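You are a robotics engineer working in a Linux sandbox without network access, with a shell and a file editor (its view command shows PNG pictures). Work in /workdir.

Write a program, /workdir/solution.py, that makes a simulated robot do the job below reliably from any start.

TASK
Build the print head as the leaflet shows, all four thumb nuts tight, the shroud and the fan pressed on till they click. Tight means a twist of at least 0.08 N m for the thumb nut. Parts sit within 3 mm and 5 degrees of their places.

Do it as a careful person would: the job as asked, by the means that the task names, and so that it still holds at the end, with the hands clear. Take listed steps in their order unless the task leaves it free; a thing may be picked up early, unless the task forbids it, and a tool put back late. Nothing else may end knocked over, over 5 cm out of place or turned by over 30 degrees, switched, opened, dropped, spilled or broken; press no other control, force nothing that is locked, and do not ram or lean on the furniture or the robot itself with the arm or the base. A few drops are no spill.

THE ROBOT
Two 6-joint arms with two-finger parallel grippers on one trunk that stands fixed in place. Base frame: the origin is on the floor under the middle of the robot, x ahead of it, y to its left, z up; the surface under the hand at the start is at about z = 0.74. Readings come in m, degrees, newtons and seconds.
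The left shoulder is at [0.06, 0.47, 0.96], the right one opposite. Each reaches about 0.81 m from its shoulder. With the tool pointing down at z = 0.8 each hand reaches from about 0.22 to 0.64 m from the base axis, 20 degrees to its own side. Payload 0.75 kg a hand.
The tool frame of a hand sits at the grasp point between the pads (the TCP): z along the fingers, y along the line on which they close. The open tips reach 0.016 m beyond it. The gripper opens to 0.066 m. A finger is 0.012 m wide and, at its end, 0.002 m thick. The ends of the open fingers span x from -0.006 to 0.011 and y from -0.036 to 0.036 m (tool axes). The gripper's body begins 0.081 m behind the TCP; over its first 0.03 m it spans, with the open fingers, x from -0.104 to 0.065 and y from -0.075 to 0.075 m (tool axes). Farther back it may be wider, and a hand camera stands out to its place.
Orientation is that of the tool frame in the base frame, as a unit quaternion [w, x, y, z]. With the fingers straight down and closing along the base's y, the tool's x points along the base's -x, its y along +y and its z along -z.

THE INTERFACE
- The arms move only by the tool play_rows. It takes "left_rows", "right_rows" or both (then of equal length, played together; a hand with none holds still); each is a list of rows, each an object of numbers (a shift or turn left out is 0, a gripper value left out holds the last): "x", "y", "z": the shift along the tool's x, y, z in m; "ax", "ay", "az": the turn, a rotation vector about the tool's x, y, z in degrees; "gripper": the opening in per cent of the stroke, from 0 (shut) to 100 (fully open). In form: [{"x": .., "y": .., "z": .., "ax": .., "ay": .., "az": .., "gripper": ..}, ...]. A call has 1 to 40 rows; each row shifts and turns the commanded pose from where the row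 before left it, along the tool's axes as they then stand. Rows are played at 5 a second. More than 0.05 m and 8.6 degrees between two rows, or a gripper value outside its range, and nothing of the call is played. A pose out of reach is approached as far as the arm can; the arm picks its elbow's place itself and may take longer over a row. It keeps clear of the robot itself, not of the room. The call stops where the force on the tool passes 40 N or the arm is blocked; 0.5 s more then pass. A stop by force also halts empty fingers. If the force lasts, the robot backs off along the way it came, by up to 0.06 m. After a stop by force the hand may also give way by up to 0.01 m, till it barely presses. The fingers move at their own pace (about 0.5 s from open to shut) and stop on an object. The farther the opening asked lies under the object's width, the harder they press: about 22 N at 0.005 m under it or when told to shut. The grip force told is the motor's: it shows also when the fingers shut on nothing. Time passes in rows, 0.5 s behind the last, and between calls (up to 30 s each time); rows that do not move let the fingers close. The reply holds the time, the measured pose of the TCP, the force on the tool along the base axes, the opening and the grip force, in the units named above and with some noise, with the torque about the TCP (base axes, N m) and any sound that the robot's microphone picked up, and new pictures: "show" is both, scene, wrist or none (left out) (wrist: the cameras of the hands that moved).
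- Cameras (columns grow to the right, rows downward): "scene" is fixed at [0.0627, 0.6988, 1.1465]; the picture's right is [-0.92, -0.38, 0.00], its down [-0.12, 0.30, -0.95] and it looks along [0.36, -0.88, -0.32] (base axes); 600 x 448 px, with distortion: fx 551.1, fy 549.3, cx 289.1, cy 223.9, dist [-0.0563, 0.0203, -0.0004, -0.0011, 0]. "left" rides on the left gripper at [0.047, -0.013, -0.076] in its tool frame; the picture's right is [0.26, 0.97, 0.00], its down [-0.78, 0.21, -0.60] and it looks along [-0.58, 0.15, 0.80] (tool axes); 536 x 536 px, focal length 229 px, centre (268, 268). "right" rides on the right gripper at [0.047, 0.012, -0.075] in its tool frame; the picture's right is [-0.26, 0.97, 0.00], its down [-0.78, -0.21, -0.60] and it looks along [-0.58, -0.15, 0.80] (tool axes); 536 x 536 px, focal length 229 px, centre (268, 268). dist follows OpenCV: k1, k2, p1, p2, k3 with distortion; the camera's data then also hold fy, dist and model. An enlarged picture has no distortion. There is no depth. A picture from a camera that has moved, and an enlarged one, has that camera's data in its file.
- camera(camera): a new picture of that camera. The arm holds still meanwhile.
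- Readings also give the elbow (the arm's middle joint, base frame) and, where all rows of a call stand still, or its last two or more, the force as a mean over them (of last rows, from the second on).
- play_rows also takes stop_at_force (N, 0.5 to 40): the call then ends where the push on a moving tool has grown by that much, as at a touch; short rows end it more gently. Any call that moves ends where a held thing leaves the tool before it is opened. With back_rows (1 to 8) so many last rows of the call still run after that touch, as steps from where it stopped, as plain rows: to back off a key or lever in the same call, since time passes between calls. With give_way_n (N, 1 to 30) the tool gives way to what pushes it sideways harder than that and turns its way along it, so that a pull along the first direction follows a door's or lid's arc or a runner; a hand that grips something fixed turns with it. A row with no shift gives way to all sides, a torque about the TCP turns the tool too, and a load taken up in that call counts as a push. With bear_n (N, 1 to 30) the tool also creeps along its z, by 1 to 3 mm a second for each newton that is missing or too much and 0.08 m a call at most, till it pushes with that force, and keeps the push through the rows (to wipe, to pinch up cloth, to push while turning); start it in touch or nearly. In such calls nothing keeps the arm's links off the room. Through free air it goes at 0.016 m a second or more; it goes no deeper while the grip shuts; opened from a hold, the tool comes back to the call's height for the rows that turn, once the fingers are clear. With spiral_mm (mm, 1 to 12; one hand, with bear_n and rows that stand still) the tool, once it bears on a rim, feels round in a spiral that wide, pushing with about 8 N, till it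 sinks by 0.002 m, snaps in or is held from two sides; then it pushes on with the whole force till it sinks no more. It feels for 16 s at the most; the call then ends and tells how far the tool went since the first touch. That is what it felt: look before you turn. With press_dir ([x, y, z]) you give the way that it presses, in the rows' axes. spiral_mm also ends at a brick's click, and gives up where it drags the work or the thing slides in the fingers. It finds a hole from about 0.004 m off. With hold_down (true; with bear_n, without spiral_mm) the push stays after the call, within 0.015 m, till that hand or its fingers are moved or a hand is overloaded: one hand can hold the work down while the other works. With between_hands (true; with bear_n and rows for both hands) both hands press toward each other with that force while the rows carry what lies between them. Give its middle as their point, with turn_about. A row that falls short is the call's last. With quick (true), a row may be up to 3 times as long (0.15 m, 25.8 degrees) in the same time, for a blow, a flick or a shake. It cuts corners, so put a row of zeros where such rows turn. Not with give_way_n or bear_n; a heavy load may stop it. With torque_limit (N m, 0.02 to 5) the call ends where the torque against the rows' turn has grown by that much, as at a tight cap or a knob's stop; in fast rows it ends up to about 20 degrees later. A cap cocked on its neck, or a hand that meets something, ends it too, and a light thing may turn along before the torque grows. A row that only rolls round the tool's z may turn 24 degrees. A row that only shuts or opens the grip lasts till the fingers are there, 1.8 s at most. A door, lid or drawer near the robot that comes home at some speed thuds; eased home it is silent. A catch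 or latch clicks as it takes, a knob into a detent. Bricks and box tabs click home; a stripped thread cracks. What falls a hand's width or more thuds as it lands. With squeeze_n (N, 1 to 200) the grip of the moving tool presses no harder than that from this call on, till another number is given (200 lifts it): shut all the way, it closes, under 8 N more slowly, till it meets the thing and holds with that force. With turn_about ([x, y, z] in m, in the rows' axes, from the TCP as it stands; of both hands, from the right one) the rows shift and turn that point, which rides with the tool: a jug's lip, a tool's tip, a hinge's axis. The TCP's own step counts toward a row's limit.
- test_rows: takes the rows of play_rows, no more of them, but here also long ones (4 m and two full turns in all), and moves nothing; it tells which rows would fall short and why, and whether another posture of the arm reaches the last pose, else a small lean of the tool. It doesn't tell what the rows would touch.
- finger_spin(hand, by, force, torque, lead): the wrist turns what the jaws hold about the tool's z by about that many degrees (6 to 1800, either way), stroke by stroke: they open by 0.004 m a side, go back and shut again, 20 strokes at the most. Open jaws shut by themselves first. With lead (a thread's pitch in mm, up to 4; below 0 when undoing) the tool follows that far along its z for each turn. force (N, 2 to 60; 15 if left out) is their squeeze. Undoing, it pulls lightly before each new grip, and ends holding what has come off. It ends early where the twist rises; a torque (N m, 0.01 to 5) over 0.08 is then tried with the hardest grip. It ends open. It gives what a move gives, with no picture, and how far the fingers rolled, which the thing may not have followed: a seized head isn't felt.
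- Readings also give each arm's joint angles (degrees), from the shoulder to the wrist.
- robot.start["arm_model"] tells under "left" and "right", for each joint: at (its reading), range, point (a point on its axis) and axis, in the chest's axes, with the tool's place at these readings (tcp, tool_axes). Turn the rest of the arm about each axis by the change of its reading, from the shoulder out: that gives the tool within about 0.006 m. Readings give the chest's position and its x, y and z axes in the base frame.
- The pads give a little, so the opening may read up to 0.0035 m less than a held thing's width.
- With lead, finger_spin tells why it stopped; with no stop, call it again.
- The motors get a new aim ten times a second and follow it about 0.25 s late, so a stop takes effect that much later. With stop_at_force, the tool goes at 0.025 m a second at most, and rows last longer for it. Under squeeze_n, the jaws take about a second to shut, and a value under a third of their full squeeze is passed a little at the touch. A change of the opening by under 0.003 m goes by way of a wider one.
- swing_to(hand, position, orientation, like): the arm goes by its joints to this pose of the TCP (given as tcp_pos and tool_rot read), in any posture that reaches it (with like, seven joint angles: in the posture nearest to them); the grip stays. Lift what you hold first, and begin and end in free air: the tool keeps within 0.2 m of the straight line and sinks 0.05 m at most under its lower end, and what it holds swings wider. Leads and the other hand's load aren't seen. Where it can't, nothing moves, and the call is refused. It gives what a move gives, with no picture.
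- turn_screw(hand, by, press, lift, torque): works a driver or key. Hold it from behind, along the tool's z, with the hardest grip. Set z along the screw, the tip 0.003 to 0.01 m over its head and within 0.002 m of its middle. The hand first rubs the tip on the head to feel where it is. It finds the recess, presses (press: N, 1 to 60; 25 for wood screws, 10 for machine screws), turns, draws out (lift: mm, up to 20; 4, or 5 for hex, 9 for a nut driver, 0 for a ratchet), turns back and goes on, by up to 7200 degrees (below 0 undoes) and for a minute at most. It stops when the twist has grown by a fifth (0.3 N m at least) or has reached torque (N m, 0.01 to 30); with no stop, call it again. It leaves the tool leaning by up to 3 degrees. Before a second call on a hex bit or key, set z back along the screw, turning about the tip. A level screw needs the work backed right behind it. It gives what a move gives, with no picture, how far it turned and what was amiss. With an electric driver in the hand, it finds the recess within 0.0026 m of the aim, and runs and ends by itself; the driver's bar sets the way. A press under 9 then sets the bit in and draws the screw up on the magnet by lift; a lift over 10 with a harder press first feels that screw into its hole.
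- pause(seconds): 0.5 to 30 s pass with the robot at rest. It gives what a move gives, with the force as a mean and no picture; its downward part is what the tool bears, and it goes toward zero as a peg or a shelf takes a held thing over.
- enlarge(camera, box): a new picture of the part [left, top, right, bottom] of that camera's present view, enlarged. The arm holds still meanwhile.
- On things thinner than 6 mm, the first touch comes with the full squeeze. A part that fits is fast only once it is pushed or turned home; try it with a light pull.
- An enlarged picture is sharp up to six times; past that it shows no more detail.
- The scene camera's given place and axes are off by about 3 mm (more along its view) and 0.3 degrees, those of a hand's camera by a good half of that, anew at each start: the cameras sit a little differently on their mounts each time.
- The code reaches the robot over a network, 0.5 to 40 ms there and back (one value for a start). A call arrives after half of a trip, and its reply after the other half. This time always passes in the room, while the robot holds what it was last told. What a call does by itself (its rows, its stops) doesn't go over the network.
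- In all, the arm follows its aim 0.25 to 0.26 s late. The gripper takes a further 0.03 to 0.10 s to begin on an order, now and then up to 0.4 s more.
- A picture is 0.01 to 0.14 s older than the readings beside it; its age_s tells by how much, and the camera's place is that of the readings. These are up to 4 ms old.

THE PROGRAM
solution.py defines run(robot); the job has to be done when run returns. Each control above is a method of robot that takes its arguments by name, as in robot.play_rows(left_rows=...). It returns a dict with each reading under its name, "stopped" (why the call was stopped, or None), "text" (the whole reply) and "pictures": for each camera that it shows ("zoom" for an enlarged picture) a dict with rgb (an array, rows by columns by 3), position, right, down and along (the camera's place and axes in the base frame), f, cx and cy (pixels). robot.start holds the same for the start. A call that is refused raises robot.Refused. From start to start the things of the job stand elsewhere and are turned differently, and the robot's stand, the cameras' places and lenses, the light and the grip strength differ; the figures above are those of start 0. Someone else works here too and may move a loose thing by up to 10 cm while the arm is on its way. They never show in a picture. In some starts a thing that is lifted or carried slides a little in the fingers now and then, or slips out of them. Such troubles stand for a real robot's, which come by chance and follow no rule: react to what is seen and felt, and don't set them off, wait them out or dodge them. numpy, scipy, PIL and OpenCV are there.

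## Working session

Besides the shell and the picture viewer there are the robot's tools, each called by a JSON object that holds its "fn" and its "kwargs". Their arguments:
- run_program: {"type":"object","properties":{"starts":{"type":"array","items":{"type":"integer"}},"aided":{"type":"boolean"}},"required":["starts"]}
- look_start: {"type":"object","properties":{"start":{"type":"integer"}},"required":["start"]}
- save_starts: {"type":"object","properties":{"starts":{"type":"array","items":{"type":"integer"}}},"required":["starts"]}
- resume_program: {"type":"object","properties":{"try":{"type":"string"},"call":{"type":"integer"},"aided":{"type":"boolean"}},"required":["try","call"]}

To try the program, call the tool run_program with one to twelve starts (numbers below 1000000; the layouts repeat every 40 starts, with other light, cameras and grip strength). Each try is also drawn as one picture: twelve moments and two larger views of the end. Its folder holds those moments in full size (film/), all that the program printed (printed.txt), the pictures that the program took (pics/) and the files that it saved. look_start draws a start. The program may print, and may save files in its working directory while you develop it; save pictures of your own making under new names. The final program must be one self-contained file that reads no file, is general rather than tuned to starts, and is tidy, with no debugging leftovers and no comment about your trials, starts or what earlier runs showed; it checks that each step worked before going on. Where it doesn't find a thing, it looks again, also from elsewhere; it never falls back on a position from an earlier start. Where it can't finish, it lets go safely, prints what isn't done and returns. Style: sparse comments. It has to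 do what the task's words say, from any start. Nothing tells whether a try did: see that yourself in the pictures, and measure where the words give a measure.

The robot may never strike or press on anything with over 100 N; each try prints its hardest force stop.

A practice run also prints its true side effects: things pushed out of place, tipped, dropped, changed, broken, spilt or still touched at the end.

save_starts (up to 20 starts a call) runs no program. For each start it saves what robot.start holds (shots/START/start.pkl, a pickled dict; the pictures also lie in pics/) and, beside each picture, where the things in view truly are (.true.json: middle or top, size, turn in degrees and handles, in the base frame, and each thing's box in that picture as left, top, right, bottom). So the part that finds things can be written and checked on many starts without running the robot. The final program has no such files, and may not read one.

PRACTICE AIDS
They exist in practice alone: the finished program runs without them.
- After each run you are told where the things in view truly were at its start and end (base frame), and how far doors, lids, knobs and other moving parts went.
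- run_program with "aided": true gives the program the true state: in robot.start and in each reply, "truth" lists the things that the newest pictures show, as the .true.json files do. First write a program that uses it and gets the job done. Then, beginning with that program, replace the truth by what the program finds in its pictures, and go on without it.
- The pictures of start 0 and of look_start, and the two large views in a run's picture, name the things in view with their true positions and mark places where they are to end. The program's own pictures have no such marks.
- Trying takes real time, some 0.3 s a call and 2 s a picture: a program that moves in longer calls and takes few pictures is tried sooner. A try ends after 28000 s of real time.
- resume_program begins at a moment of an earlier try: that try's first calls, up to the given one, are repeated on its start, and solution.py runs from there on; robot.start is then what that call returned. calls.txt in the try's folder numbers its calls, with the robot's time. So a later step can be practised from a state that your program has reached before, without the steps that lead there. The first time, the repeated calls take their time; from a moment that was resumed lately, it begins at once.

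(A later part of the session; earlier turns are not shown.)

{"fn": "run_program", "kwargs": {"starts": [83,98,20,21,22,23,24,25,26,27,28,29]}}

```text
start 83: the program ran to its end; ended at 1073 s after 879 calls; force stops 0; side effects: none; picture: runs/038_start83/film.png
truly, at the start (base frame, m): carriage plate middle [0.551, 0.367, 0.76], turned -170.0 degrees; round spacer middle [0.336, 0.136, 0.744], turned 45.0 degrees; carriage wheel middle [0.422, 0.381, 0.745], turned -31.0 degrees; round spacer middle [0.422, 0.318, 0.744], turned 153.0 degrees; carriage wheel middle [0.37, 0.024, 0.745], turned -146.0 degrees; hex spacer middle [0.263, 0.185, 0.744], turned 70.0 degrees; carriage wheel middle [0.474, 0.118, 0.745], turned -105.0 degrees; hex spacer middle [0.435, 0.131, 0.744], turned 101.0 degrees; carriage wheel middle [0.284, 0.227, 0.745], turned -59.0 degrees; hot end mount middle [0.419, 0.227, 0.753], turned 11.0 degrees; hot end middle [0.276, 0.112, 0.751], turned -159.0 degrees; thumb nut middle [0.558, -0.189, 0.745], turned 19.0 degrees; thumb nut middle [0.475, -0.089, 0.745], turned -130.0 degrees; thumb nut middle [0.398, -0.04, 0.745], turned 1.0 degrees; thumb nut middle [0.372, -0.096, 0.745], turned 61.0 degrees; fan shroud middle [0.551, 0.083, 0.755], turned -143.0 degrees
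truly, at the end (base frame, m): carriage plate middle [0.399, 0.207, 0.76], turned 168.0 degrees; carriage wheel middle [0.354, 0.186, 0.76], turned 180.0 degrees; carriage wheel middle [0.444, 0.228, 0.76], turned -80.0 degrees; hex spacer middle [0.444, 0.228, 0.75], turned 123.0 degrees; carriage wheel middle [0.366, 0.245, 0.76], turned 20.0 degrees; hex spacer middle [0.366, 0.245, 0.75], turned -163.0 degrees; carriage wheel middle [0.432, 0.169, 0.76], turned -57.0 degrees; hot end mount middle [0.399, 0.207, 0.778], turned 168.0 degrees; hot end middle [0.399, 0.205, 0.784], turned 168.0 degrees; thumb nut middle [0.366, 0.245, 0.779], turned -114.0 degrees; thumb nut middle [0.444, 0.228, 0.779], turned 74.0 degrees; thumb nut middle [0.354, 0.186, 0.779], turned -175.0 degrees; thumb nut middle [0.432, 0.17, 0.779], turned -80.0 degrees; fan shroud middle [0.399, 0.207, 0.789], turned 168.0 degrees; hot end fan middle [0.399, 0.207, 0.804], turned 78.0 degrees; blue lead middle [0.346, -0.37, 0.743]

start 98: the program ran to its end; ended at 1036 s after 880 calls; force stops 0; side effects: none; picture: runs/038_start98/film.png
truly, at the start (base frame, m): carriage plate middle [0.455, 0.097, 0.76], turned -43.0 degrees; round spacer middle [0.576, 0.257, 0.744], turned 116.0 degrees; carriage wheel middle [0.389, -0.044, 0.745], turned 4.0 degrees; round spacer middle [0.341, 0.081, 0.744], turned 177.0 degrees; carriage wheel middle [0.446, -0.042, 0.745], turned 31.0 degrees; hex spacer middle [0.353, 0.141, 0.744], turned -130.0 degrees; carriage wheel middle [0.337, -0.087, 0.745], turned 92.0 degrees; hex spacer middle [0.665, 0.119, 0.744], turned -21.0 degrees; carriage wheel middle [0.581, 0.035, 0.745], turned 159.0 degrees; hot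 end mount middle [0.415, 0.31, 0.753], turned -52.0 degrees; hot end middle [0.335, 0.203, 0.751], turned -92.0 degrees; thumb nut middle [0.567, -0.203, 0.745], turned -96.0 degrees; thumb nut middle [0.39, -0.208, 0.745], turned -73.0 degrees; thumb nut middle [0.651, -0.153, 0.745], turned -40.0 degrees; thumb nut middle [0.417, -0.129, 0.745], turned 50.0 degrees; fan shroud middle [0.523, -0.127, 0.755], turned 62.0 degrees
truly, at the end (base frame, m): carriage plate middle [0.347, -0.001, 0.76], turned -41.0 degrees; round spacer middle [0.396, -0.004, 0.75], turned 106.0 degrees; carriage wheel middle [0.336, 0.048, 0.76], turned 64.0 degrees; round spacer middle [0.336, 0.048, 0.75], turned 30.0 degrees; carriage wheel middle [0.297, 0.002, 0.76], turned 80.0 degrees; hex spacer middle [0.297, 0.002, 0.75], turned 151.0 degrees; carriage wheel middle [0.396, -0.004, 0.76], turned 35.0 degrees; hot end mount middle [0.347, -0.001, 0.778], turned -41.0 degrees; hot end middle [0.349, 0.0, 0.784], turned -41.0 degrees; thumb nut middle [0.297, 0.002, 0.779], turned 103.0 degrees; thumb nut middle [0.336, 0.048, 0.779], turned 111.0 degrees; thumb nut middle [0.358, -0.05, 0.779], turned 28.0 degrees; thumb nut middle [0.397, -0.004, 0.779], turned -146.0 degrees; fan shroud middle [0.347, -0.001, 0.789], turned 140.0 degrees; hot end fan middle [0.347, -0.001, 0.804], turned 50.0 degrees; blue lead middle [0.396, -0.37, 0.743]

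start 20: the program ran to its end; ended at 1130 s after 1069 calls; force stops 0; side effects: none; picture: runs/038_start20/film.png
truly, at the start (base frame, m): carriage plate middle [0.431, 0.095, 0.76], turned 102.0 degrees; round spacer middle [0.204, 0.108, 0.744], turned -40.0 degrees; carriage wheel middle [0.572, -0.181, 0.745], turned -41.0 degrees; round spacer middle [0.429, -0.014, 0.744], turned 50.0 degrees; carriage wheel middle [0.301, 0.011, 0.745], turned -179.0 degrees; hex spacer middle [0.328, 0.366, 0.744], turned 143.0 degrees; carriage wheel middle [0.347, 0.169, 0.745], turned 177.0 degrees; hex spacer middle [0.267, 0.338, 0.744], turned 164.0 degrees; carriage wheel middle [0.213, -0.169, 0.745], turned 29.0 degrees; hot end mount middle [0.475, 0.286, 0.753], turned 169.0 degrees; hot end middle [0.37, 0.252, 0.751], turned -34.0 degrees; thumb nut middle [0.519, 0.101, 0.745], turned -91.0 degrees; thumb nut middle [0.329, -0.101, 0.745], turned 79.0 degrees; thumb nut middle [0.373, -0.007, 0.745], turned 139.0 degrees; thumb nut middle [0.278, 0.169, 0.745], turned 123.0 degrees; fan shroud middle [0.483, -0.105, 0.755], turned 22.0 degrees
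truly, at the end (base frame, m): carriage plate middle [0.348, -0.125, 0.76], turned 21.0 degrees; carriage wheel middle [0.375, -0.083, 0.76], turned -81.0 degrees; round spacer middle [0.3, -0.112, 0.75], turned -171.0 degrees; carriage wheel middle [0.3, -0.112, 0.76], turned -24.0 degrees; hex spacer middle [0.322, -0.168, 0.75], turned -39.0 degrees; carriage wheel middle [0.396, -0.139, 0.76], turned 66.0 degrees; hex spacer middle [0.396, -0.139, 0.75], turned -78.0 degrees; carriage wheel middle [0.322, -0.168, 0.76], turned 111.0 degrees; hot end mount middle [0.348, -0.126, 0.778], turned 21.0 degrees; hot end middle [0.347, -0.124, 0.784], turned 21.0 degrees; thumb nut middle [0.396, -0.139, 0.779], turned -51.0 degrees; thumb nut middle [0.3, -0.112, 0.779], turned 98.0 degrees; thumb nut middle [0.374, -0.083, 0.779], turned -137.0 degrees; thumb nut middle [0.322, -0.168, 0.779], turned 150.0 degrees; fan shroud middle [0.348, -0.126, 0.789], turned 21.0 degrees; hot end fan middle [0.348, -0.126, 0.804], turned 111.0 degrees

start 21: the program ran to its end; ended at 1088 s after 920 calls; force stops 0; side effects: none; picture: runs/038_start21/film.png
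truly, at the start (base frame, m): carriage plate middle [0.467, -0.053, 0.76], turned 24.0 degrees; round spacer middle [0.558, 0.133, 0.744], turned 93.0 degrees; carriage wheel middle [0.336, -0.219, 0.745], turned 131.0 degrees; round spacer middle [0.314, 0.108, 0.744], turned 152.0 degrees; carriage wheel middle [0.434, 0.09, 0.745], turned -124.0 degrees; hex spacer middle [0.392, 0.212, 0.744], turned -126.0 degrees; carriage wheel middle [0.329, -0.112, 0.745], turned 15.0 degrees; hex spacer middle [0.488, 0.275, 0.744], turned 21.0 degrees; carriage wheel middle [0.459, 0.146, 0.745], turned -110.0 degrees; hot end mount middle [0.577, 0.219, 0.753], turned 170.0 degrees; hot end middle [0.37, 0.062, 0.751], turned 39.0 degrees; thumb nut middle [0.396, -0.175, 0.745], turned 64.0 degrees; thumb nut middle [0.544, -0.159, 0.745], turned 69.0 degrees; thumb nut middle [0.375, -0.029, 0.745], turned 90.0 degrees; thumb nut middle [0.317, -0.043, 0.745], turned -57.0 degrees; fan shroud middle [0.564, 0.073, 0.755], turned 47.0 degrees
truly, at the end (base frame, m): carriage plate middle [0.391, 0.197, 0.76], turned -36.0 degrees; round spacer middle [0.441, 0.197, 0.75], turned 113.0 degrees; round spacer middle [0.376, 0.244, 0.75], turned -10.0 degrees; carriage wheel middle [0.441, 0.197, 0.76], turned -112.0 degrees; hex spacer middle [0.341, 0.196, 0.75], turned 145.0 degrees; carriage wheel middle [0.341, 0.196, 0.76], turned -50.0 degrees; carriage wheel middle [0.376, 0.244, 0.76], turned 80.0 degrees; hot end mount middle [0.391, 0.196, 0.778], turned -36.0 degrees; hot end middle [0.392, 0.197, 0.784], turned -36.0 degrees; thumb nut middle [0.341, 0.196, 0.779], turned -178.0 degrees; thumb nut middle [0.405, 0.149, 0.779], turned -138.0 degrees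; thumb nut middle [0.441, 0.197, 0.779], turned -139.0 degrees; thumb nut middle [0.376, 0.244, 0.779], turned 45.0 degrees; fan shroud middle [0.391, 0.196, 0.789], turned -36.0 degrees; hot end fan middle [0.391, 0.196, 0.804], turned 144.0 degrees; blue lead middle [0.396, -0.47, 0.743]

start 22: the program ran to its end; ended at 1012 s after 870 calls; force stops 0; side effects: none; picture: runs/038_start22/film.png
truly, at the start (base frame, m): carriage plate middle [0.333, 0.136, 0.76], turned -158.0 degrees; round spacer middle [0.578, 0.426, 0.744], turned 159.0 degrees; carriage wheel middle [0.343, -0.061, 0.745], turned 117.0 degrees; round spacer middle [0.491, 0.145, 0.744], turned -161.0 degrees; carriage wheel middle [0.494, -0.111, 0.745], turned -74.0 degrees; hex spacer middle [0.474, 0.291, 0.744], turned 20.0 degrees; carriage wheel middle [0.326, -0.112, 0.745], turned -41.0 degrees; hex spacer middle [0.287, 0.26, 0.744], turned 41.0 degrees; carriage wheel middle [0.285, 0.036, 0.745], turned -157.0 degrees; hot end mount middle [0.573, 0.284, 0.753], turned -154.0 degrees; hot end middle [0.442, 0.384, 0.751], turned 60.0 degrees; thumb nut middle [0.538, 0.073, 0.745], turned 168.0 degrees; thumb nut middle [0.472, 0.056, 0.745], turned 91.0 degrees; thumb nut middle [0.397, -0.01, 0.745], turned -110.0 degrees; thumb nut middle [0.544, -0.06, 0.745], turned 120.0 degrees; fan shroud middle [0.491, -0.026, 0.755], turned 93.0 degrees
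truly, at the end (base frame, m): carriage plate middle [0.323, 0.302, 0.76], turned 46.0 degrees; round spacer middle [0.274, 0.294, 0.75], turned 6.0 degrees; carriage wheel middle [0.329, 0.352, 0.76], turned -106.0 degrees; carriage wheel middle [0.373, 0.31, 0.76], turned 77.0 degrees; hex spacer middle [0.373, 0.31, 0.75], turned 105.0 degrees; carriage wheel middle [0.317, 0.253, 0.76], turned 171.0 degrees; hex spacer middle [0.317, 0.253, 0.75], turned -74.0 degrees; carriage wheel middle [0.274, 0.294, 0.76], turned 96.0 degrees; hot end mount middle [0.323, 0.302, 0.778], turned 46.0 degrees; hot end middle [0.321, 0.304, 0.784], turned 46.0 degrees; thumb nut middle [0.373, 0.31, 0.779], turned -81.0 degrees; thumb nut middle [0.274, 0.294, 0.779], turned 81.0 degrees; thumb nut middle [0.329, 0.352, 0.779], turned -49.0 degrees; thumb nut middle [0.318, 0.252, 0.779], turned -163.0 degrees; fan shroud middle [0.323, 0.302, 0.789], turned -134.0 degrees; hot end fan middle [0.323, 0.302, 0.804], turned 136.0 degrees

start 23: the program ran to its end; ended at 1032 s after 927 calls; force stops 0; side effects: none; picture: runs/038_start23/film.png
truly, at the start (base frame, m): carriage plate middle [0.314, -0.097, 0.76], turned 110.0 degrees; round spacer middle [0.298, 0.146, 0.744], turned 58.0 degrees; carriage wheel middle [0.254, 0.198, 0.745], turned 40.0 degrees; round spacer middle [0.568, 0.288, 0.744], turned -104.0 degrees; carriage wheel middle [0.556, -0.098, 0.745], turned -28.0 degrees; hex spacer middle [0.188, 0.258, 0.744], turned 17.0 degrees; carriage wheel middle [0.232, -0.219, 0.745], turned -132.0 degrees; hex spacer middle [0.235, 0.279, 0.744], turned 89.0 degrees; carriage wheel middle [0.371, 0.257, 0.745], turned 162.0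 degrees; hot end mount middle [0.302, 0.048, 0.753], turned -168.0 degrees; hot end middle [0.505, 0.046, 0.751], turned 12.0 degrees; thumb nut middle [0.426, -0.215, 0.745], turned 10.0 degrees; thumb nut middle [0.541, -0.037, 0.745], turned 140.0 degrees; thumb nut middle [0.22, -0.122, 0.745], turned 61.0 degrees; thumb nut middle [0.483, -0.233, 0.745], turned 81.0 degrees; fan shroud middle [0.372, -0.256, 0.755], turned -104.0 degrees
truly, at the end (base frame, m): carriage plate middle [0.35, -0.101, 0.76], turned -5.0 degrees; round spacer middle [0.393, -0.074, 0.75], turned -157.0 degrees; carriage wheel middle [0.393, -0.074, 0.76], turned -129.0 degrees; round spacer middle [0.312, -0.067, 0.75], turned 89.0 degrees; carriage wheel middle [0.308, -0.127, 0.76], turned -169.0 degrees; hex spacer middle [0.387, -0.134, 0.75], turned -18.0 degrees; carriage wheel middle [0.313, -0.067, 0.76], turned -106.0 degrees; hex spacer middle [0.308, -0.127, 0.75], turned 131.0 degrees; carriage wheel middle [0.387, -0.134, 0.76], turned 117.0 degrees; hot end mount middle [0.35, -0.101, 0.778], turned -5.0 degrees; hot end middle [0.35, -0.099, 0.784], turned -5.0 degrees; thumb nut middle [0.313, -0.068, 0.779], turned 83.0 degrees; thumb nut middle [0.387, -0.134, 0.779], turned -44.0 degrees; thumb nut middle [0.308, -0.127, 0.779], turned 44.0 degrees; thumb nut middle [0.392, -0.074, 0.779], turned 165.0 degrees; fan shroud middle [0.35, -0.101, 0.789], turned -5.0 degrees

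start 24: the program ran to its end; ended at 1867 s after 1796 calls; force stops 0; side effects: none; picture: runs/038_start24/film.png
truly, at the start (base frame, m): carriage plate middle [0.447, 0.166, 0.76], turned 80.0 degrees; round spacer middle [0.466, 0.025, 0.744], turned 108.0 degrees; carriage wheel middle [0.404, -0.136, 0.745], turned -20.0 degrees; round spacer middle [0.506, 0.353, 0.744], turned 62.0 degrees; carriage wheel middle [0.309, 0.087, 0.745], turned -106.0 degrees; hex spacer middle [0.365, 0.25, 0.744], turned 150.0 degrees; carriage wheel middle [0.497, -0.159, 0.745], turned -169.0 degrees; hex spacer middle [0.336, 0.291, 0.744], turned 76.0 degrees; carriage wheel middle [0.607, -0.061, 0.745], turned -6.0 degrees; hot end mount middle [0.598, 0.195, 0.753], turned 72.0 degrees; hot end middle [0.465, 0.287, 0.751], turned -75.0 degrees; thumb nut middle [0.452, -0.208, 0.745], turned -136.0 degrees; thumb nut middle [0.322, -0.037, 0.745], turned -90.0 degrees; thumb nut middle [0.367, 0.082, 0.745], turned -104.0 degrees; thumb nut middle [0.487, -0.09, 0.745], turned -147.0 degrees; fan shroud middle [0.562, 0.013, 0.755], turned 103.0 degrees
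truly, at the end (base frame, m): carriage plate middle [0.44, 0.157, 0.76], turned 67.0 degrees; round spacer middle [0.428, 0.205, 0.75], turned -127.0 degrees; carriage wheel middle [0.428, 0.205, 0.76], turned 123.0 degrees; round spacer middle [0.398, 0.131, 0.75], turned -41.0 degrees; carriage wheel middle [0.398, 0.132, 0.76], turned -163.0 degrees; hex spacer middle [0.484, 0.182, 0.75], turned -173.0 degrees; carriage wheel middle [0.453, 0.108, 0.76], turned -126.0 degrees; hex spacer middle [0.453, 0.108, 0.75], turned 54.0 degrees; carriage wheel middle [0.484, 0.182, 0.76], turned 87.0 degrees; hot end mount middle [0.441, 0.157, 0.778], turned 67.0 degrees; hot end middle [0.465, 0.287, 0.751], turned -75.0 degrees; thumb nut middle [0.428, 0.205, 0.779], turned 87.0 degrees; thumb nut middle [0.462, 0.189, 0.756], turned -157.0 degrees; thumb nut middle [0.397, 0.132, 0.779], turned 49.0 degrees; thumb nut middle [0.453, 0.108, 0.779], turned 36.0 degrees; fan shroud middle [0.562, 0.013, 0.755], turned 103.0 degrees

start 25: the program ran to its end; ended at 429 s after 372 calls; force stops 0; side effects: none; picture: runs/038_start25/film.png
truly, at the start (base frame, m): carriage plate middle [0.449, 0.056, 0.76], turned -97.0 degrees; round spacer middle [0.333, -0.044, 0.744], turned 33.0 degrees; carriage wheel middle [0.614, -0.025, 0.745], turned -135.0 degrees; round spacer middle [0.372, 0.067, 0.744], turned -41.0 degrees; carriage wheel middle [0.569, -0.216, 0.745], turned 108.0 degrees; hex spacer middle [0.282, 0.102, 0.744], turned 38.0 degrees; carriage wheel middle [0.54, -0.266, 0.745], turned 52.0 degrees; hex spacer middle [0.322, 0.126, 0.744], turned -88.0 degrees; carriage wheel middle [0.559, 0.084, 0.745], turned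 139.0 degrees; hot end mount middle [0.544, 0.199, 0.753], turned -104.0 degrees; hot end middle [0.385, 0.201, 0.751], turned 165.0 degrees; thumb nut middle [0.472, -0.03, 0.745], turned -177.0 degrees; thumb nut middle [0.416, -0.209, 0.745], turned -9.0 degrees; thumb nut middle [0.372, 0.112, 0.745], turned -1.0 degrees; thumb nut middle [0.599, -0.279, 0.745], turned 157.0 degrees; fan shroud middle [0.539, -0.12, 0.755], turned 127.0 degrees
truly, at the end (base frame, m): carriage plate middle [0.331, -0.03, 0.76], turned -97.0 degrees; round spacer middle [0.356, -0.073, 0.75], turned -55.0 degrees; carriage wheel middle [0.614, -0.025, 0.745], turned -135.0 degrees; round spacer middle [0.366, 0.006, 0.75], turned 28.0 degrees; carriage wheel middle [0.355, -0.074, 0.76], turned 116.0 degrees; hex spacer middle [0.306, 0.013, 0.75], turned 171.0 degrees; carriage wheel middle [0.365, 0.006, 0.76], turned 76.0 degrees; hex spacer middle [0.296, -0.066, 0.75], turned -173.0 degrees; carriage wheel middle [0.306, 0.014, 0.76], turned 103.0 degrees; hot end mount middle [0.544, 0.199, 0.753], turned -104.0 degrees; hot end middle [0.385, 0.201, 0.751], turned 165.0 degrees; thumb nut middle [0.472, -0.03, 0.745], turned -177.0 degrees; thumb nut middle [0.416, -0.209, 0.745], turned -9.0 degrees; thumb nut middle [0.372, 0.112, 0.745], turned -1.0 degrees; thumb nut middle [0.599, -0.279, 0.745], turned 157.0 degrees; fan shroud middle [0.539, -0.12, 0.755], turned 127.0 degrees

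start 26: the program ran to its end; ended at 1071 s after 874 calls; force stops 0; side effects: none; picture: runs/038_start26/film.png
truly, at the start (base frame, m): carriage plate middle [0.413, 0.086, 0.76], turned -57.0 degrees; round spacer middle [0.409, -0.027, 0.744], turned 173.0 degrees; carriage wheel middle [0.526, -0.028, 0.745], turned 16.0 degrees; round spacer middle [0.449, 0.204, 0.744], turned -107.0 degrees; carriage wheel middle [0.456, -0.042, 0.745], turned 69.0 degrees; hex spacer middle [0.335, 0.259, 0.744], turned 140.0 degrees; carriage wheel middle [0.283, -0.11, 0.745], turned 72.0 degrees; hex spacer middle [0.256, 0.28, 0.744], turned 139.0 degrees; carriage wheel middle [0.608, -0.28, 0.745], turned -57.0 degrees; hot end mount middle [0.534, 0.275, 0.753], turned -93.0 degrees; hot end middle [0.281, 0.011, 0.751], turned -61.0 degrees; thumb nut middle [0.411, -0.081, 0.745], turned -88.0 degrees; thumb nut middle [0.483, -0.319, 0.745], turned -172.0 degrees; thumb nut middle [0.403, 0.261, 0.745], turned 169.0 degrees; thumb nut middle [0.337, -0.056, 0.745], turned -110.0 degrees; fan shroud middle [0.487, -0.157, 0.755], turned 106.0 degrees
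truly, at the end (base frame, m): carriage plate middle [0.357, -0.183, 0.76], turned 104.0 degrees; carriage wheel middle [0.377, -0.137, 0.76], turned 162.0 degrees; round spacer middle [0.318, -0.152, 0.75], turned -41.0 degrees; carriage wheel middle [0.318, -0.152, 0.76], turned 151.0 degrees; hex spacer middle [0.377, -0.137, 0.75], turned 162.0 degrees; carriage wheel middle [0.338, -0.23, 0.76], turned -93.0 degrees; carriage wheel middle [0.396, -0.215, 0.76], turned -150.0 degrees; hot end mount middle [0.357, -0.183, 0.778], turned 104.0 degrees; hot end middle [0.354, -0.184, 0.784], turned 104.0 degrees; thumb nut middle [0.396, -0.215, 0.779], turned -26.0 degrees; thumb nut middle [0.319, -0.152, 0.779], turned -126.0 degrees; thumb nut middle [0.377, -0.137, 0.779], turned -172.0 degrees; thumb nut middle [0.338, -0.229, 0.779], turned -159.0 degrees; fan shroud middle [0.357, -0.183, 0.789], turned 104.0 degrees; hot end fan middle [0.357, -0.183, 0.804], turned -166.0 degrees; blue lead middle [0.346, -0.42, 0.743]

start 27: the program ran to its end; ended at 1550 s after 1573 calls; force stops 0; side effects: none; picture: runs/038_start27/film.png
truly, at the start (base frame, m): carriage plate middle [0.478, 0.033, 0.76], turned -66.0 degrees; round spacer middle [0.583, 0.154, 0.744], turned 133.0 degrees; carriage wheel middle [0.45, -0.194, 0.745], turned -132.0 degrees; round spacer middle [0.302, -0.016, 0.744], turned 20.0 degrees; carriage wheel middle [0.613, -0.204, 0.745], turned 110.0 degrees; hex spacer middle [0.325, -0.071, 0.744], turned 127.0 degrees; carriage wheel middle [0.558, -0.369, 0.745], turned 64.0 degrees; hex spacer middle [0.474, 0.158, 0.744], turned 82.0 degrees; carriage wheel middle [0.657, -0.089, 0.745],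 turned 131.0 degrees; hot end mount middle [0.436, 0.258, 0.753], turned -116.0 degrees; hot end middle [0.314, 0.17, 0.751], turned 159.0 degrees; thumb nut middle [0.502, -0.325, 0.745], turned 81.0 degrees; thumb nut middle [0.319, -0.202, 0.745], turned 92.0 degrees; thumb nut middle [0.383, -0.009, 0.745], turned 156.0 degrees; thumb nut middle [0.332, -0.136, 0.745], turned -51.0 degrees; fan shroud middle [0.397, -0.098, 0.755], turned -68.0 degrees
truly, at the end (base frame, m): carriage plate middle [0.352, 0.027, 0.76], turned -69.0 degrees; round spacer middle [0.394, 0.001, 0.75], turned 108.0 degrees; round spacer middle [0.302, -0.016, 0.744], turned 20.0 degrees; carriage wheel middle [0.613, -0.204, 0.745], turned 110.0 degrees; hex spacer middle [0.31, 0.054, 0.75], turned -158.0 degrees; carriage wheel middle [0.558, -0.369, 0.745], turned 64.0 degrees; hex spacer middle [0.366, 0.075, 0.75], turned 155.0 degrees; carriage wheel middle [0.657, -0.089, 0.745], turned 131.0 degrees; hot end mount middle [0.436, 0.258, 0.753], turned -116.0 degrees; hot end middle [0.314, 0.17, 0.751], turned 159.0 degrees; thumb nut middle [0.502, -0.325, 0.745], turned 81.0 degrees; thumb nut middle [0.319, -0.202, 0.745], turned 92.0 degrees; thumb nut middle [0.322, -0.261, 0.745], turned 136.0 degrees; thumb nut middle [0.332, -0.136, 0.745], turned -51.0 degrees; fan shroud middle [0.397, -0.098, 0.755], turned -68.0 degrees; hot end fan middle [0.396, -0.305, 0.745], turned 179.0 degrees

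start 28: the program crashed; ended at 5 s after 7 calls; force stops 0; side effects: none; picture: runs/038_start28/film.png
truly, at the start (base frame, m): carriage plate middle [0.529, 0.037, 0.76], turned -34.0 degrees; round spacer middle [0.43, 0.079, 0.744], turned -88.0 degrees; carriage wheel middle [0.296, 0.082, 0.745], turned -67.0 degrees; round spacer middle [0.331, 0.205, 0.744], turned 83.0 degrees; carriage wheel middle [0.287, 0.006, 0.745], turned -52.0 degrees; hex spacer middle [0.512, 0.271, 0.744], turned 100.0 degrees; carriage wheel middle [0.402, -0.138, 0.745], turned -175.0 degrees; hex spacer middle [0.386, 0.03, 0.744], turned 122.0 degrees; carriage wheel middle [0.234, 0.246, 0.745], turned 92.0 degrees; hot end mount middle [0.448, 0.189, 0.753], turned 160.0 degrees; hot end middle [0.323, 0.4, 0.751], turned -150.0 degrees; thumb nut middle [0.202, 0.093, 0.745], turned 106.0 degrees; thumb nut middle [0.264, -0.134, 0.745], turned -72.0 degrees; thumb nut middle [0.243, 0.104, 0.745], turned -135.0 degrees; thumb nut middle [0.442, -0.164, 0.745], turned 88.0 degrees; fan shroud middle [0.404, -0.065, 0.755], turned -3.0 degrees
truly, at the end (base frame, m): carriage plate middle [0.529, 0.037, 0.76], turned -34.0 degrees; round spacer middle [0.43, 0.079, 0.744], turned -88.0 degrees; carriage wheel middle [0.296, 0.082, 0.745], turned -67.0 degrees; round spacer middle [0.331, 0.205, 0.744], turned 83.0 degrees; carriage wheel middle [0.287, 0.006, 0.745], turned -52.0 degrees; hex spacer middle [0.512, 0.271, 0.744], turned 100.0 degrees; carriage wheel middle [0.402, -0.138, 0.745], turned -175.0 degrees; hex spacer middle [0.386, 0.03, 0.744], turned 122.0 degrees; carriage wheel middle [0.234, 0.246, 0.745], turned 92.0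 degrees; hot end mount middle [0.448, 0.189, 0.753], turned 160.0 degrees; hot end middle [0.323, 0.4, 0.751], turned -150.0 degrees; thumb nut middle [0.202, 0.093, 0.745], turned 106.0 degrees; thumb nut middle [0.264, -0.134, 0.745], turned -72.0 degrees; thumb nut middle [0.243, 0.104, 0.745], turned -135.0 degrees; thumb nut middle [0.442, -0.164, 0.745], turned 88.0 degrees; fan shroud middle [0.404, -0.065, 0.755], turned -3.0 degrees
Traceback (most recent call last):
  File "solution.py", line 2221, in run
    survey(bench)  #DEDENT
    ~~~~~~^^^^^^^
  File "solution.py", line 2089, in survey
    views.append((bench.scan(arm), arm.q))
                  ~~~~~~~~~~^^^^^
  File "solution.py", line 1387, in scan
    self.identify(arm, at, kinds)
    ~~~~~~~~~~~~~^^^^^^^^^^^^^^^^
  File "solution.py", line 1366, in identify
    print('  found', kind, part.T[:2, 3] * 1000, '%.0f' % np.degrees(heading(part.T)), '%.2f %.2f' % (body.score, body.colour))  #DBG
                                                                                                                  ^^^^^^^^^^^
AttributeError: 'Body' object has no attribute 'colour'

start 29: the program ran to its end; ended at 1056 s after 967 calls; force stops 0; side effects: none; picture: runs/038_start29/film.png
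truly, at the start (base frame, m): carriage plate middle [0.467, 0.05, 0.76], turned -149.0 degrees; round spacer middle [0.512, -0.088, 0.744], turned -180.0 degrees; carriage wheel middle [0.431, -0.264, 0.745], turned 90.0 degrees; round spacer middle [0.442, 0.176, 0.744], turned -8.0 degrees; carriage wheel middle [0.561, -0.111, 0.745], turned 34.0 degrees; hex spacer middle [0.607, 0.148, 0.744], turned 119.0 degrees; carriage wheel middle [0.368, 0.101, 0.745], turned 83.0 degrees; hex spacer middle [0.51, 0.271, 0.744], turned -4.0 degrees; carriage wheel middle [0.315, 0.073, 0.745], turned -128.0 degrees; hot end mount middle [0.459, 0.355, 0.753], turned -165.0 degrees; hot end middle [0.334, 0.316, 0.751], turned 26.0 degrees; thumb nut middle [0.573, -0.228, 0.745], turned -122.0 degrees; thumb nut middle [0.55, -0.048, 0.745], turned 102.0 degrees; thumb nut middle [0.634, -0.29, 0.745], turned 52.0 degrees; thumb nut middle [0.464, -0.074, 0.745], turned 44.0 degrees; fan shroud middle [0.319, -0.31, 0.755], turned 117.0 degrees
truly, at the end (base frame, m): carriage plate middle [0.384, -0.166, 0.76], turned 180.0 degrees; carriage wheel middle [0.423, -0.196, 0.76], turned 32.0 degrees; carriage wheel middle [0.424, -0.136, 0.76], turned -12.0 degrees; hex spacer middle [0.343, -0.135, 0.75], turned 85.0 degrees; carriage wheel middle [0.344, -0.136, 0.76], turned 167.0 degrees; hex spacer middle [0.424, -0.136, 0.75], turned -87.0 degrees; carriage wheel middle [0.344, -0.195, 0.76], turned 122.0 degrees; hot end mount middle [0.384, -0.166, 0.778], turned 180.0 degrees; hot end middle [0.384, -0.167, 0.784], turned 180.0 degrees; thumb nut middle [0.424, -0.196, 0.779], turned -8.0 degrees; thumb nut middle [0.344, -0.136, 0.779], turned -88.0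 degrees; thumb nut middle [0.424, -0.136, 0.779], turned -135.0 degrees; thumb nut middle [0.344, -0.196, 0.779], turned 153.0 degrees; fan shroud middle [0.384, -0.166, 0.789], turned 180.0 degrees; hot end fan middle [0.384, -0.166, 0.804], turned 180.0 degrees; blue lead middle [0.396, -0.42, 0.743]
```

```bash
cd /workdir; ls runs | tail -15; wc -l src/*.py; for s in 23 24 25 27 28; do echo "=== $s"; grep -E 'Trying|Stopped|built|All parts|HEARD|While|END|slid|== site|== shoved|forget' runs/038_start$s/log.txt | cut -c1-220; done
```

```text
037_start57
037_start58
037_start8
038_start20
038_start21
038_start22
038_start23
038_start24
038_start25
038_start26
038_start27
038_start28
038_start29
038_start83
038_start98
   344 src/arm.py
   105 src/base.py
   240 src/bench.py
   137 src/debug.py
   113 src/find.py
   454 src/handle.py
   177 src/job.py
   133 src/kin.py
   132 src/models.py
   195 src/plan.py
   197 src/see.py
   122 src/shape.py
   110 src/t1.py
    35 src/t10.py
    18 src/t2.py
    19 src/t3.py
   144 src/t4.py
   191 src/t5.py
    21 src/t6.py
    26 src/t7.py
    33 src/t8.py
    86 src/t9.py
  3032 total
=== 23
== site [ 0.36 -0.05] []
Trying again: the round is not where it was.
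Trying again: the round is not where it was.
Trying again: the round is not where it was.
  HEARD 891 snap
  HEARD 915 snap
The print head is built.
END clock 1032 calls 927 real 2309
=== 24
Trying again: the mount is not where it was.
Trying again: the fingers missed the nut.
Trying again: the nut is not on its post.
Trying again: there is no nut within reach.
Trying again: there is no nut within reach.
Trying again: there is no nut within reach.
Trying again: there is no nut within reach.
Trying again: there is no nut within reach.
Trying again: there is no nut within reach.
Trying again: there is no nut within reach.
Trying again: there is no nut within reach.
Stopped: too many setbacks. Not fitted: nut, hotend, shroud, fan.
END clock 1867 calls 1796 real 3250
=== 25
== site [ 0.33 -0.02] ['round']
Trying again: the round is not where it was.
== site [ 0.33 -0.02] []
Trying again: there is no wheel within reach.
Trying again: there is no wheel within reach.
Trying again: there is no wheel within reach.
Trying again: there is no wheel within reach.
Trying again: there is no wheel within reach.
Trying again: there is no wheel within reach.
Trying again: there is no wheel within reach.
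Trying again: there is no wheel within reach.
Stopped: too many setbacks. Not fitted: wheel, mount, nut, nut, nut, nut, hotend, shroud, fan.
END clock 429 calls 372 real 731
=== 27
== site [0.35 0.03] ['nut']
== site [0.35 0.04] []
Trying again: the round would not go on.
Trying again: there is no hex within reach.
Trying again: there is no hex within reach.
Trying again: there is no hex within reach.
Trying again: there is no hex within reach.
Trying again: there is no hex within reach.
Trying again: there is no hex within reach.
Trying again: there is no hex within reach.
Trying again: there is no hex within reach.
Stopped: too many setbacks. Not fitted: hex, wheel, wheel, wheel, wheel, mount, nut, nut, nut, nut, hotend, shroud, fan.
END clock 1550 calls 1573 real 2422
=== 28
```

```bash
cd /workdir; for s in 83 98 20 21 22 26 29; do echo "=== $s"; grep -E 'Trying|Stopped|built|All parts|HEARD|While|slid|== site|== shoved|forget' runs/038_start$s/log.txt | cut -c1-200; done
```

```text
=== 83
== site [0.4 0.2] []
    slid [400. 200.] [-1.22 -2.37 -1.32 -0.55  0.69 -0.12] press -8.3
  HEARD 822 snap
  HEARD 871 snap
The print head is built.
=== 98
== site [ 0.34 -0.01] ['wheel']
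== site [ 0.34 -0.01] []
  HEARD 844 snap
  HEARD 873 snap
All parts are on, but the hotend may not be home.
=== 20
== site [ 0.36 -0.17] []
== site [ 0.36 -0.17] []
    slid [ 360. -175.] [-0.95 -1.48 -1.96 -0.08  0.12  0.58] press -2.3
  HEARD 1032 snap
  HEARD 1061 snap
The print head is built.
=== 21
== site [0.38 0.2 ] ['hex']
== site [0.38 0.2 ] []
Trying again: the nut is not where it was.
== site [0.38 0.2 ] []
    slid [380. 200.] [-0.64 -0.1  -0.64  0.02  0.06  0.19] press -2.3
== site [0.39 0.2 ] []
    slid [390. 200.] [-1.5   0.55 -1.85  0.06  0.1  -0.43] press -3.1
  HEARD 856 snap
  HEARD 913 snap
The print head is built.
=== 22
== site [0.37 0.2 ] []
Trying again: the nut is not where it was.
  HEARD 818 snap
  HEARD 858 snap
The print head is built.
=== 26
== site [ 0.37 -0.2 ] []
Trying again: the round is not where it was.
== site [0.32 0.03] ['hotend']
== site [0.33 0.01] ['nut']
== site [ 0.36 -0.19] []
    slid [ 360.  -187.5] [ 1.1  -0.29 -0.27 -0.21  0.13 -0.05] press -1.9
  HEARD 820 snap
  HEARD 866 snap
The print head is built.
=== 29
== site [ 0.37 -0.17] []
Trying again: the nut is not where it was.
== shoved ['fan']
== site [ 0.4  -0.18] ['fan']
  HEARD 924 snap
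  HEARD 961 snap
The print head is built.
```

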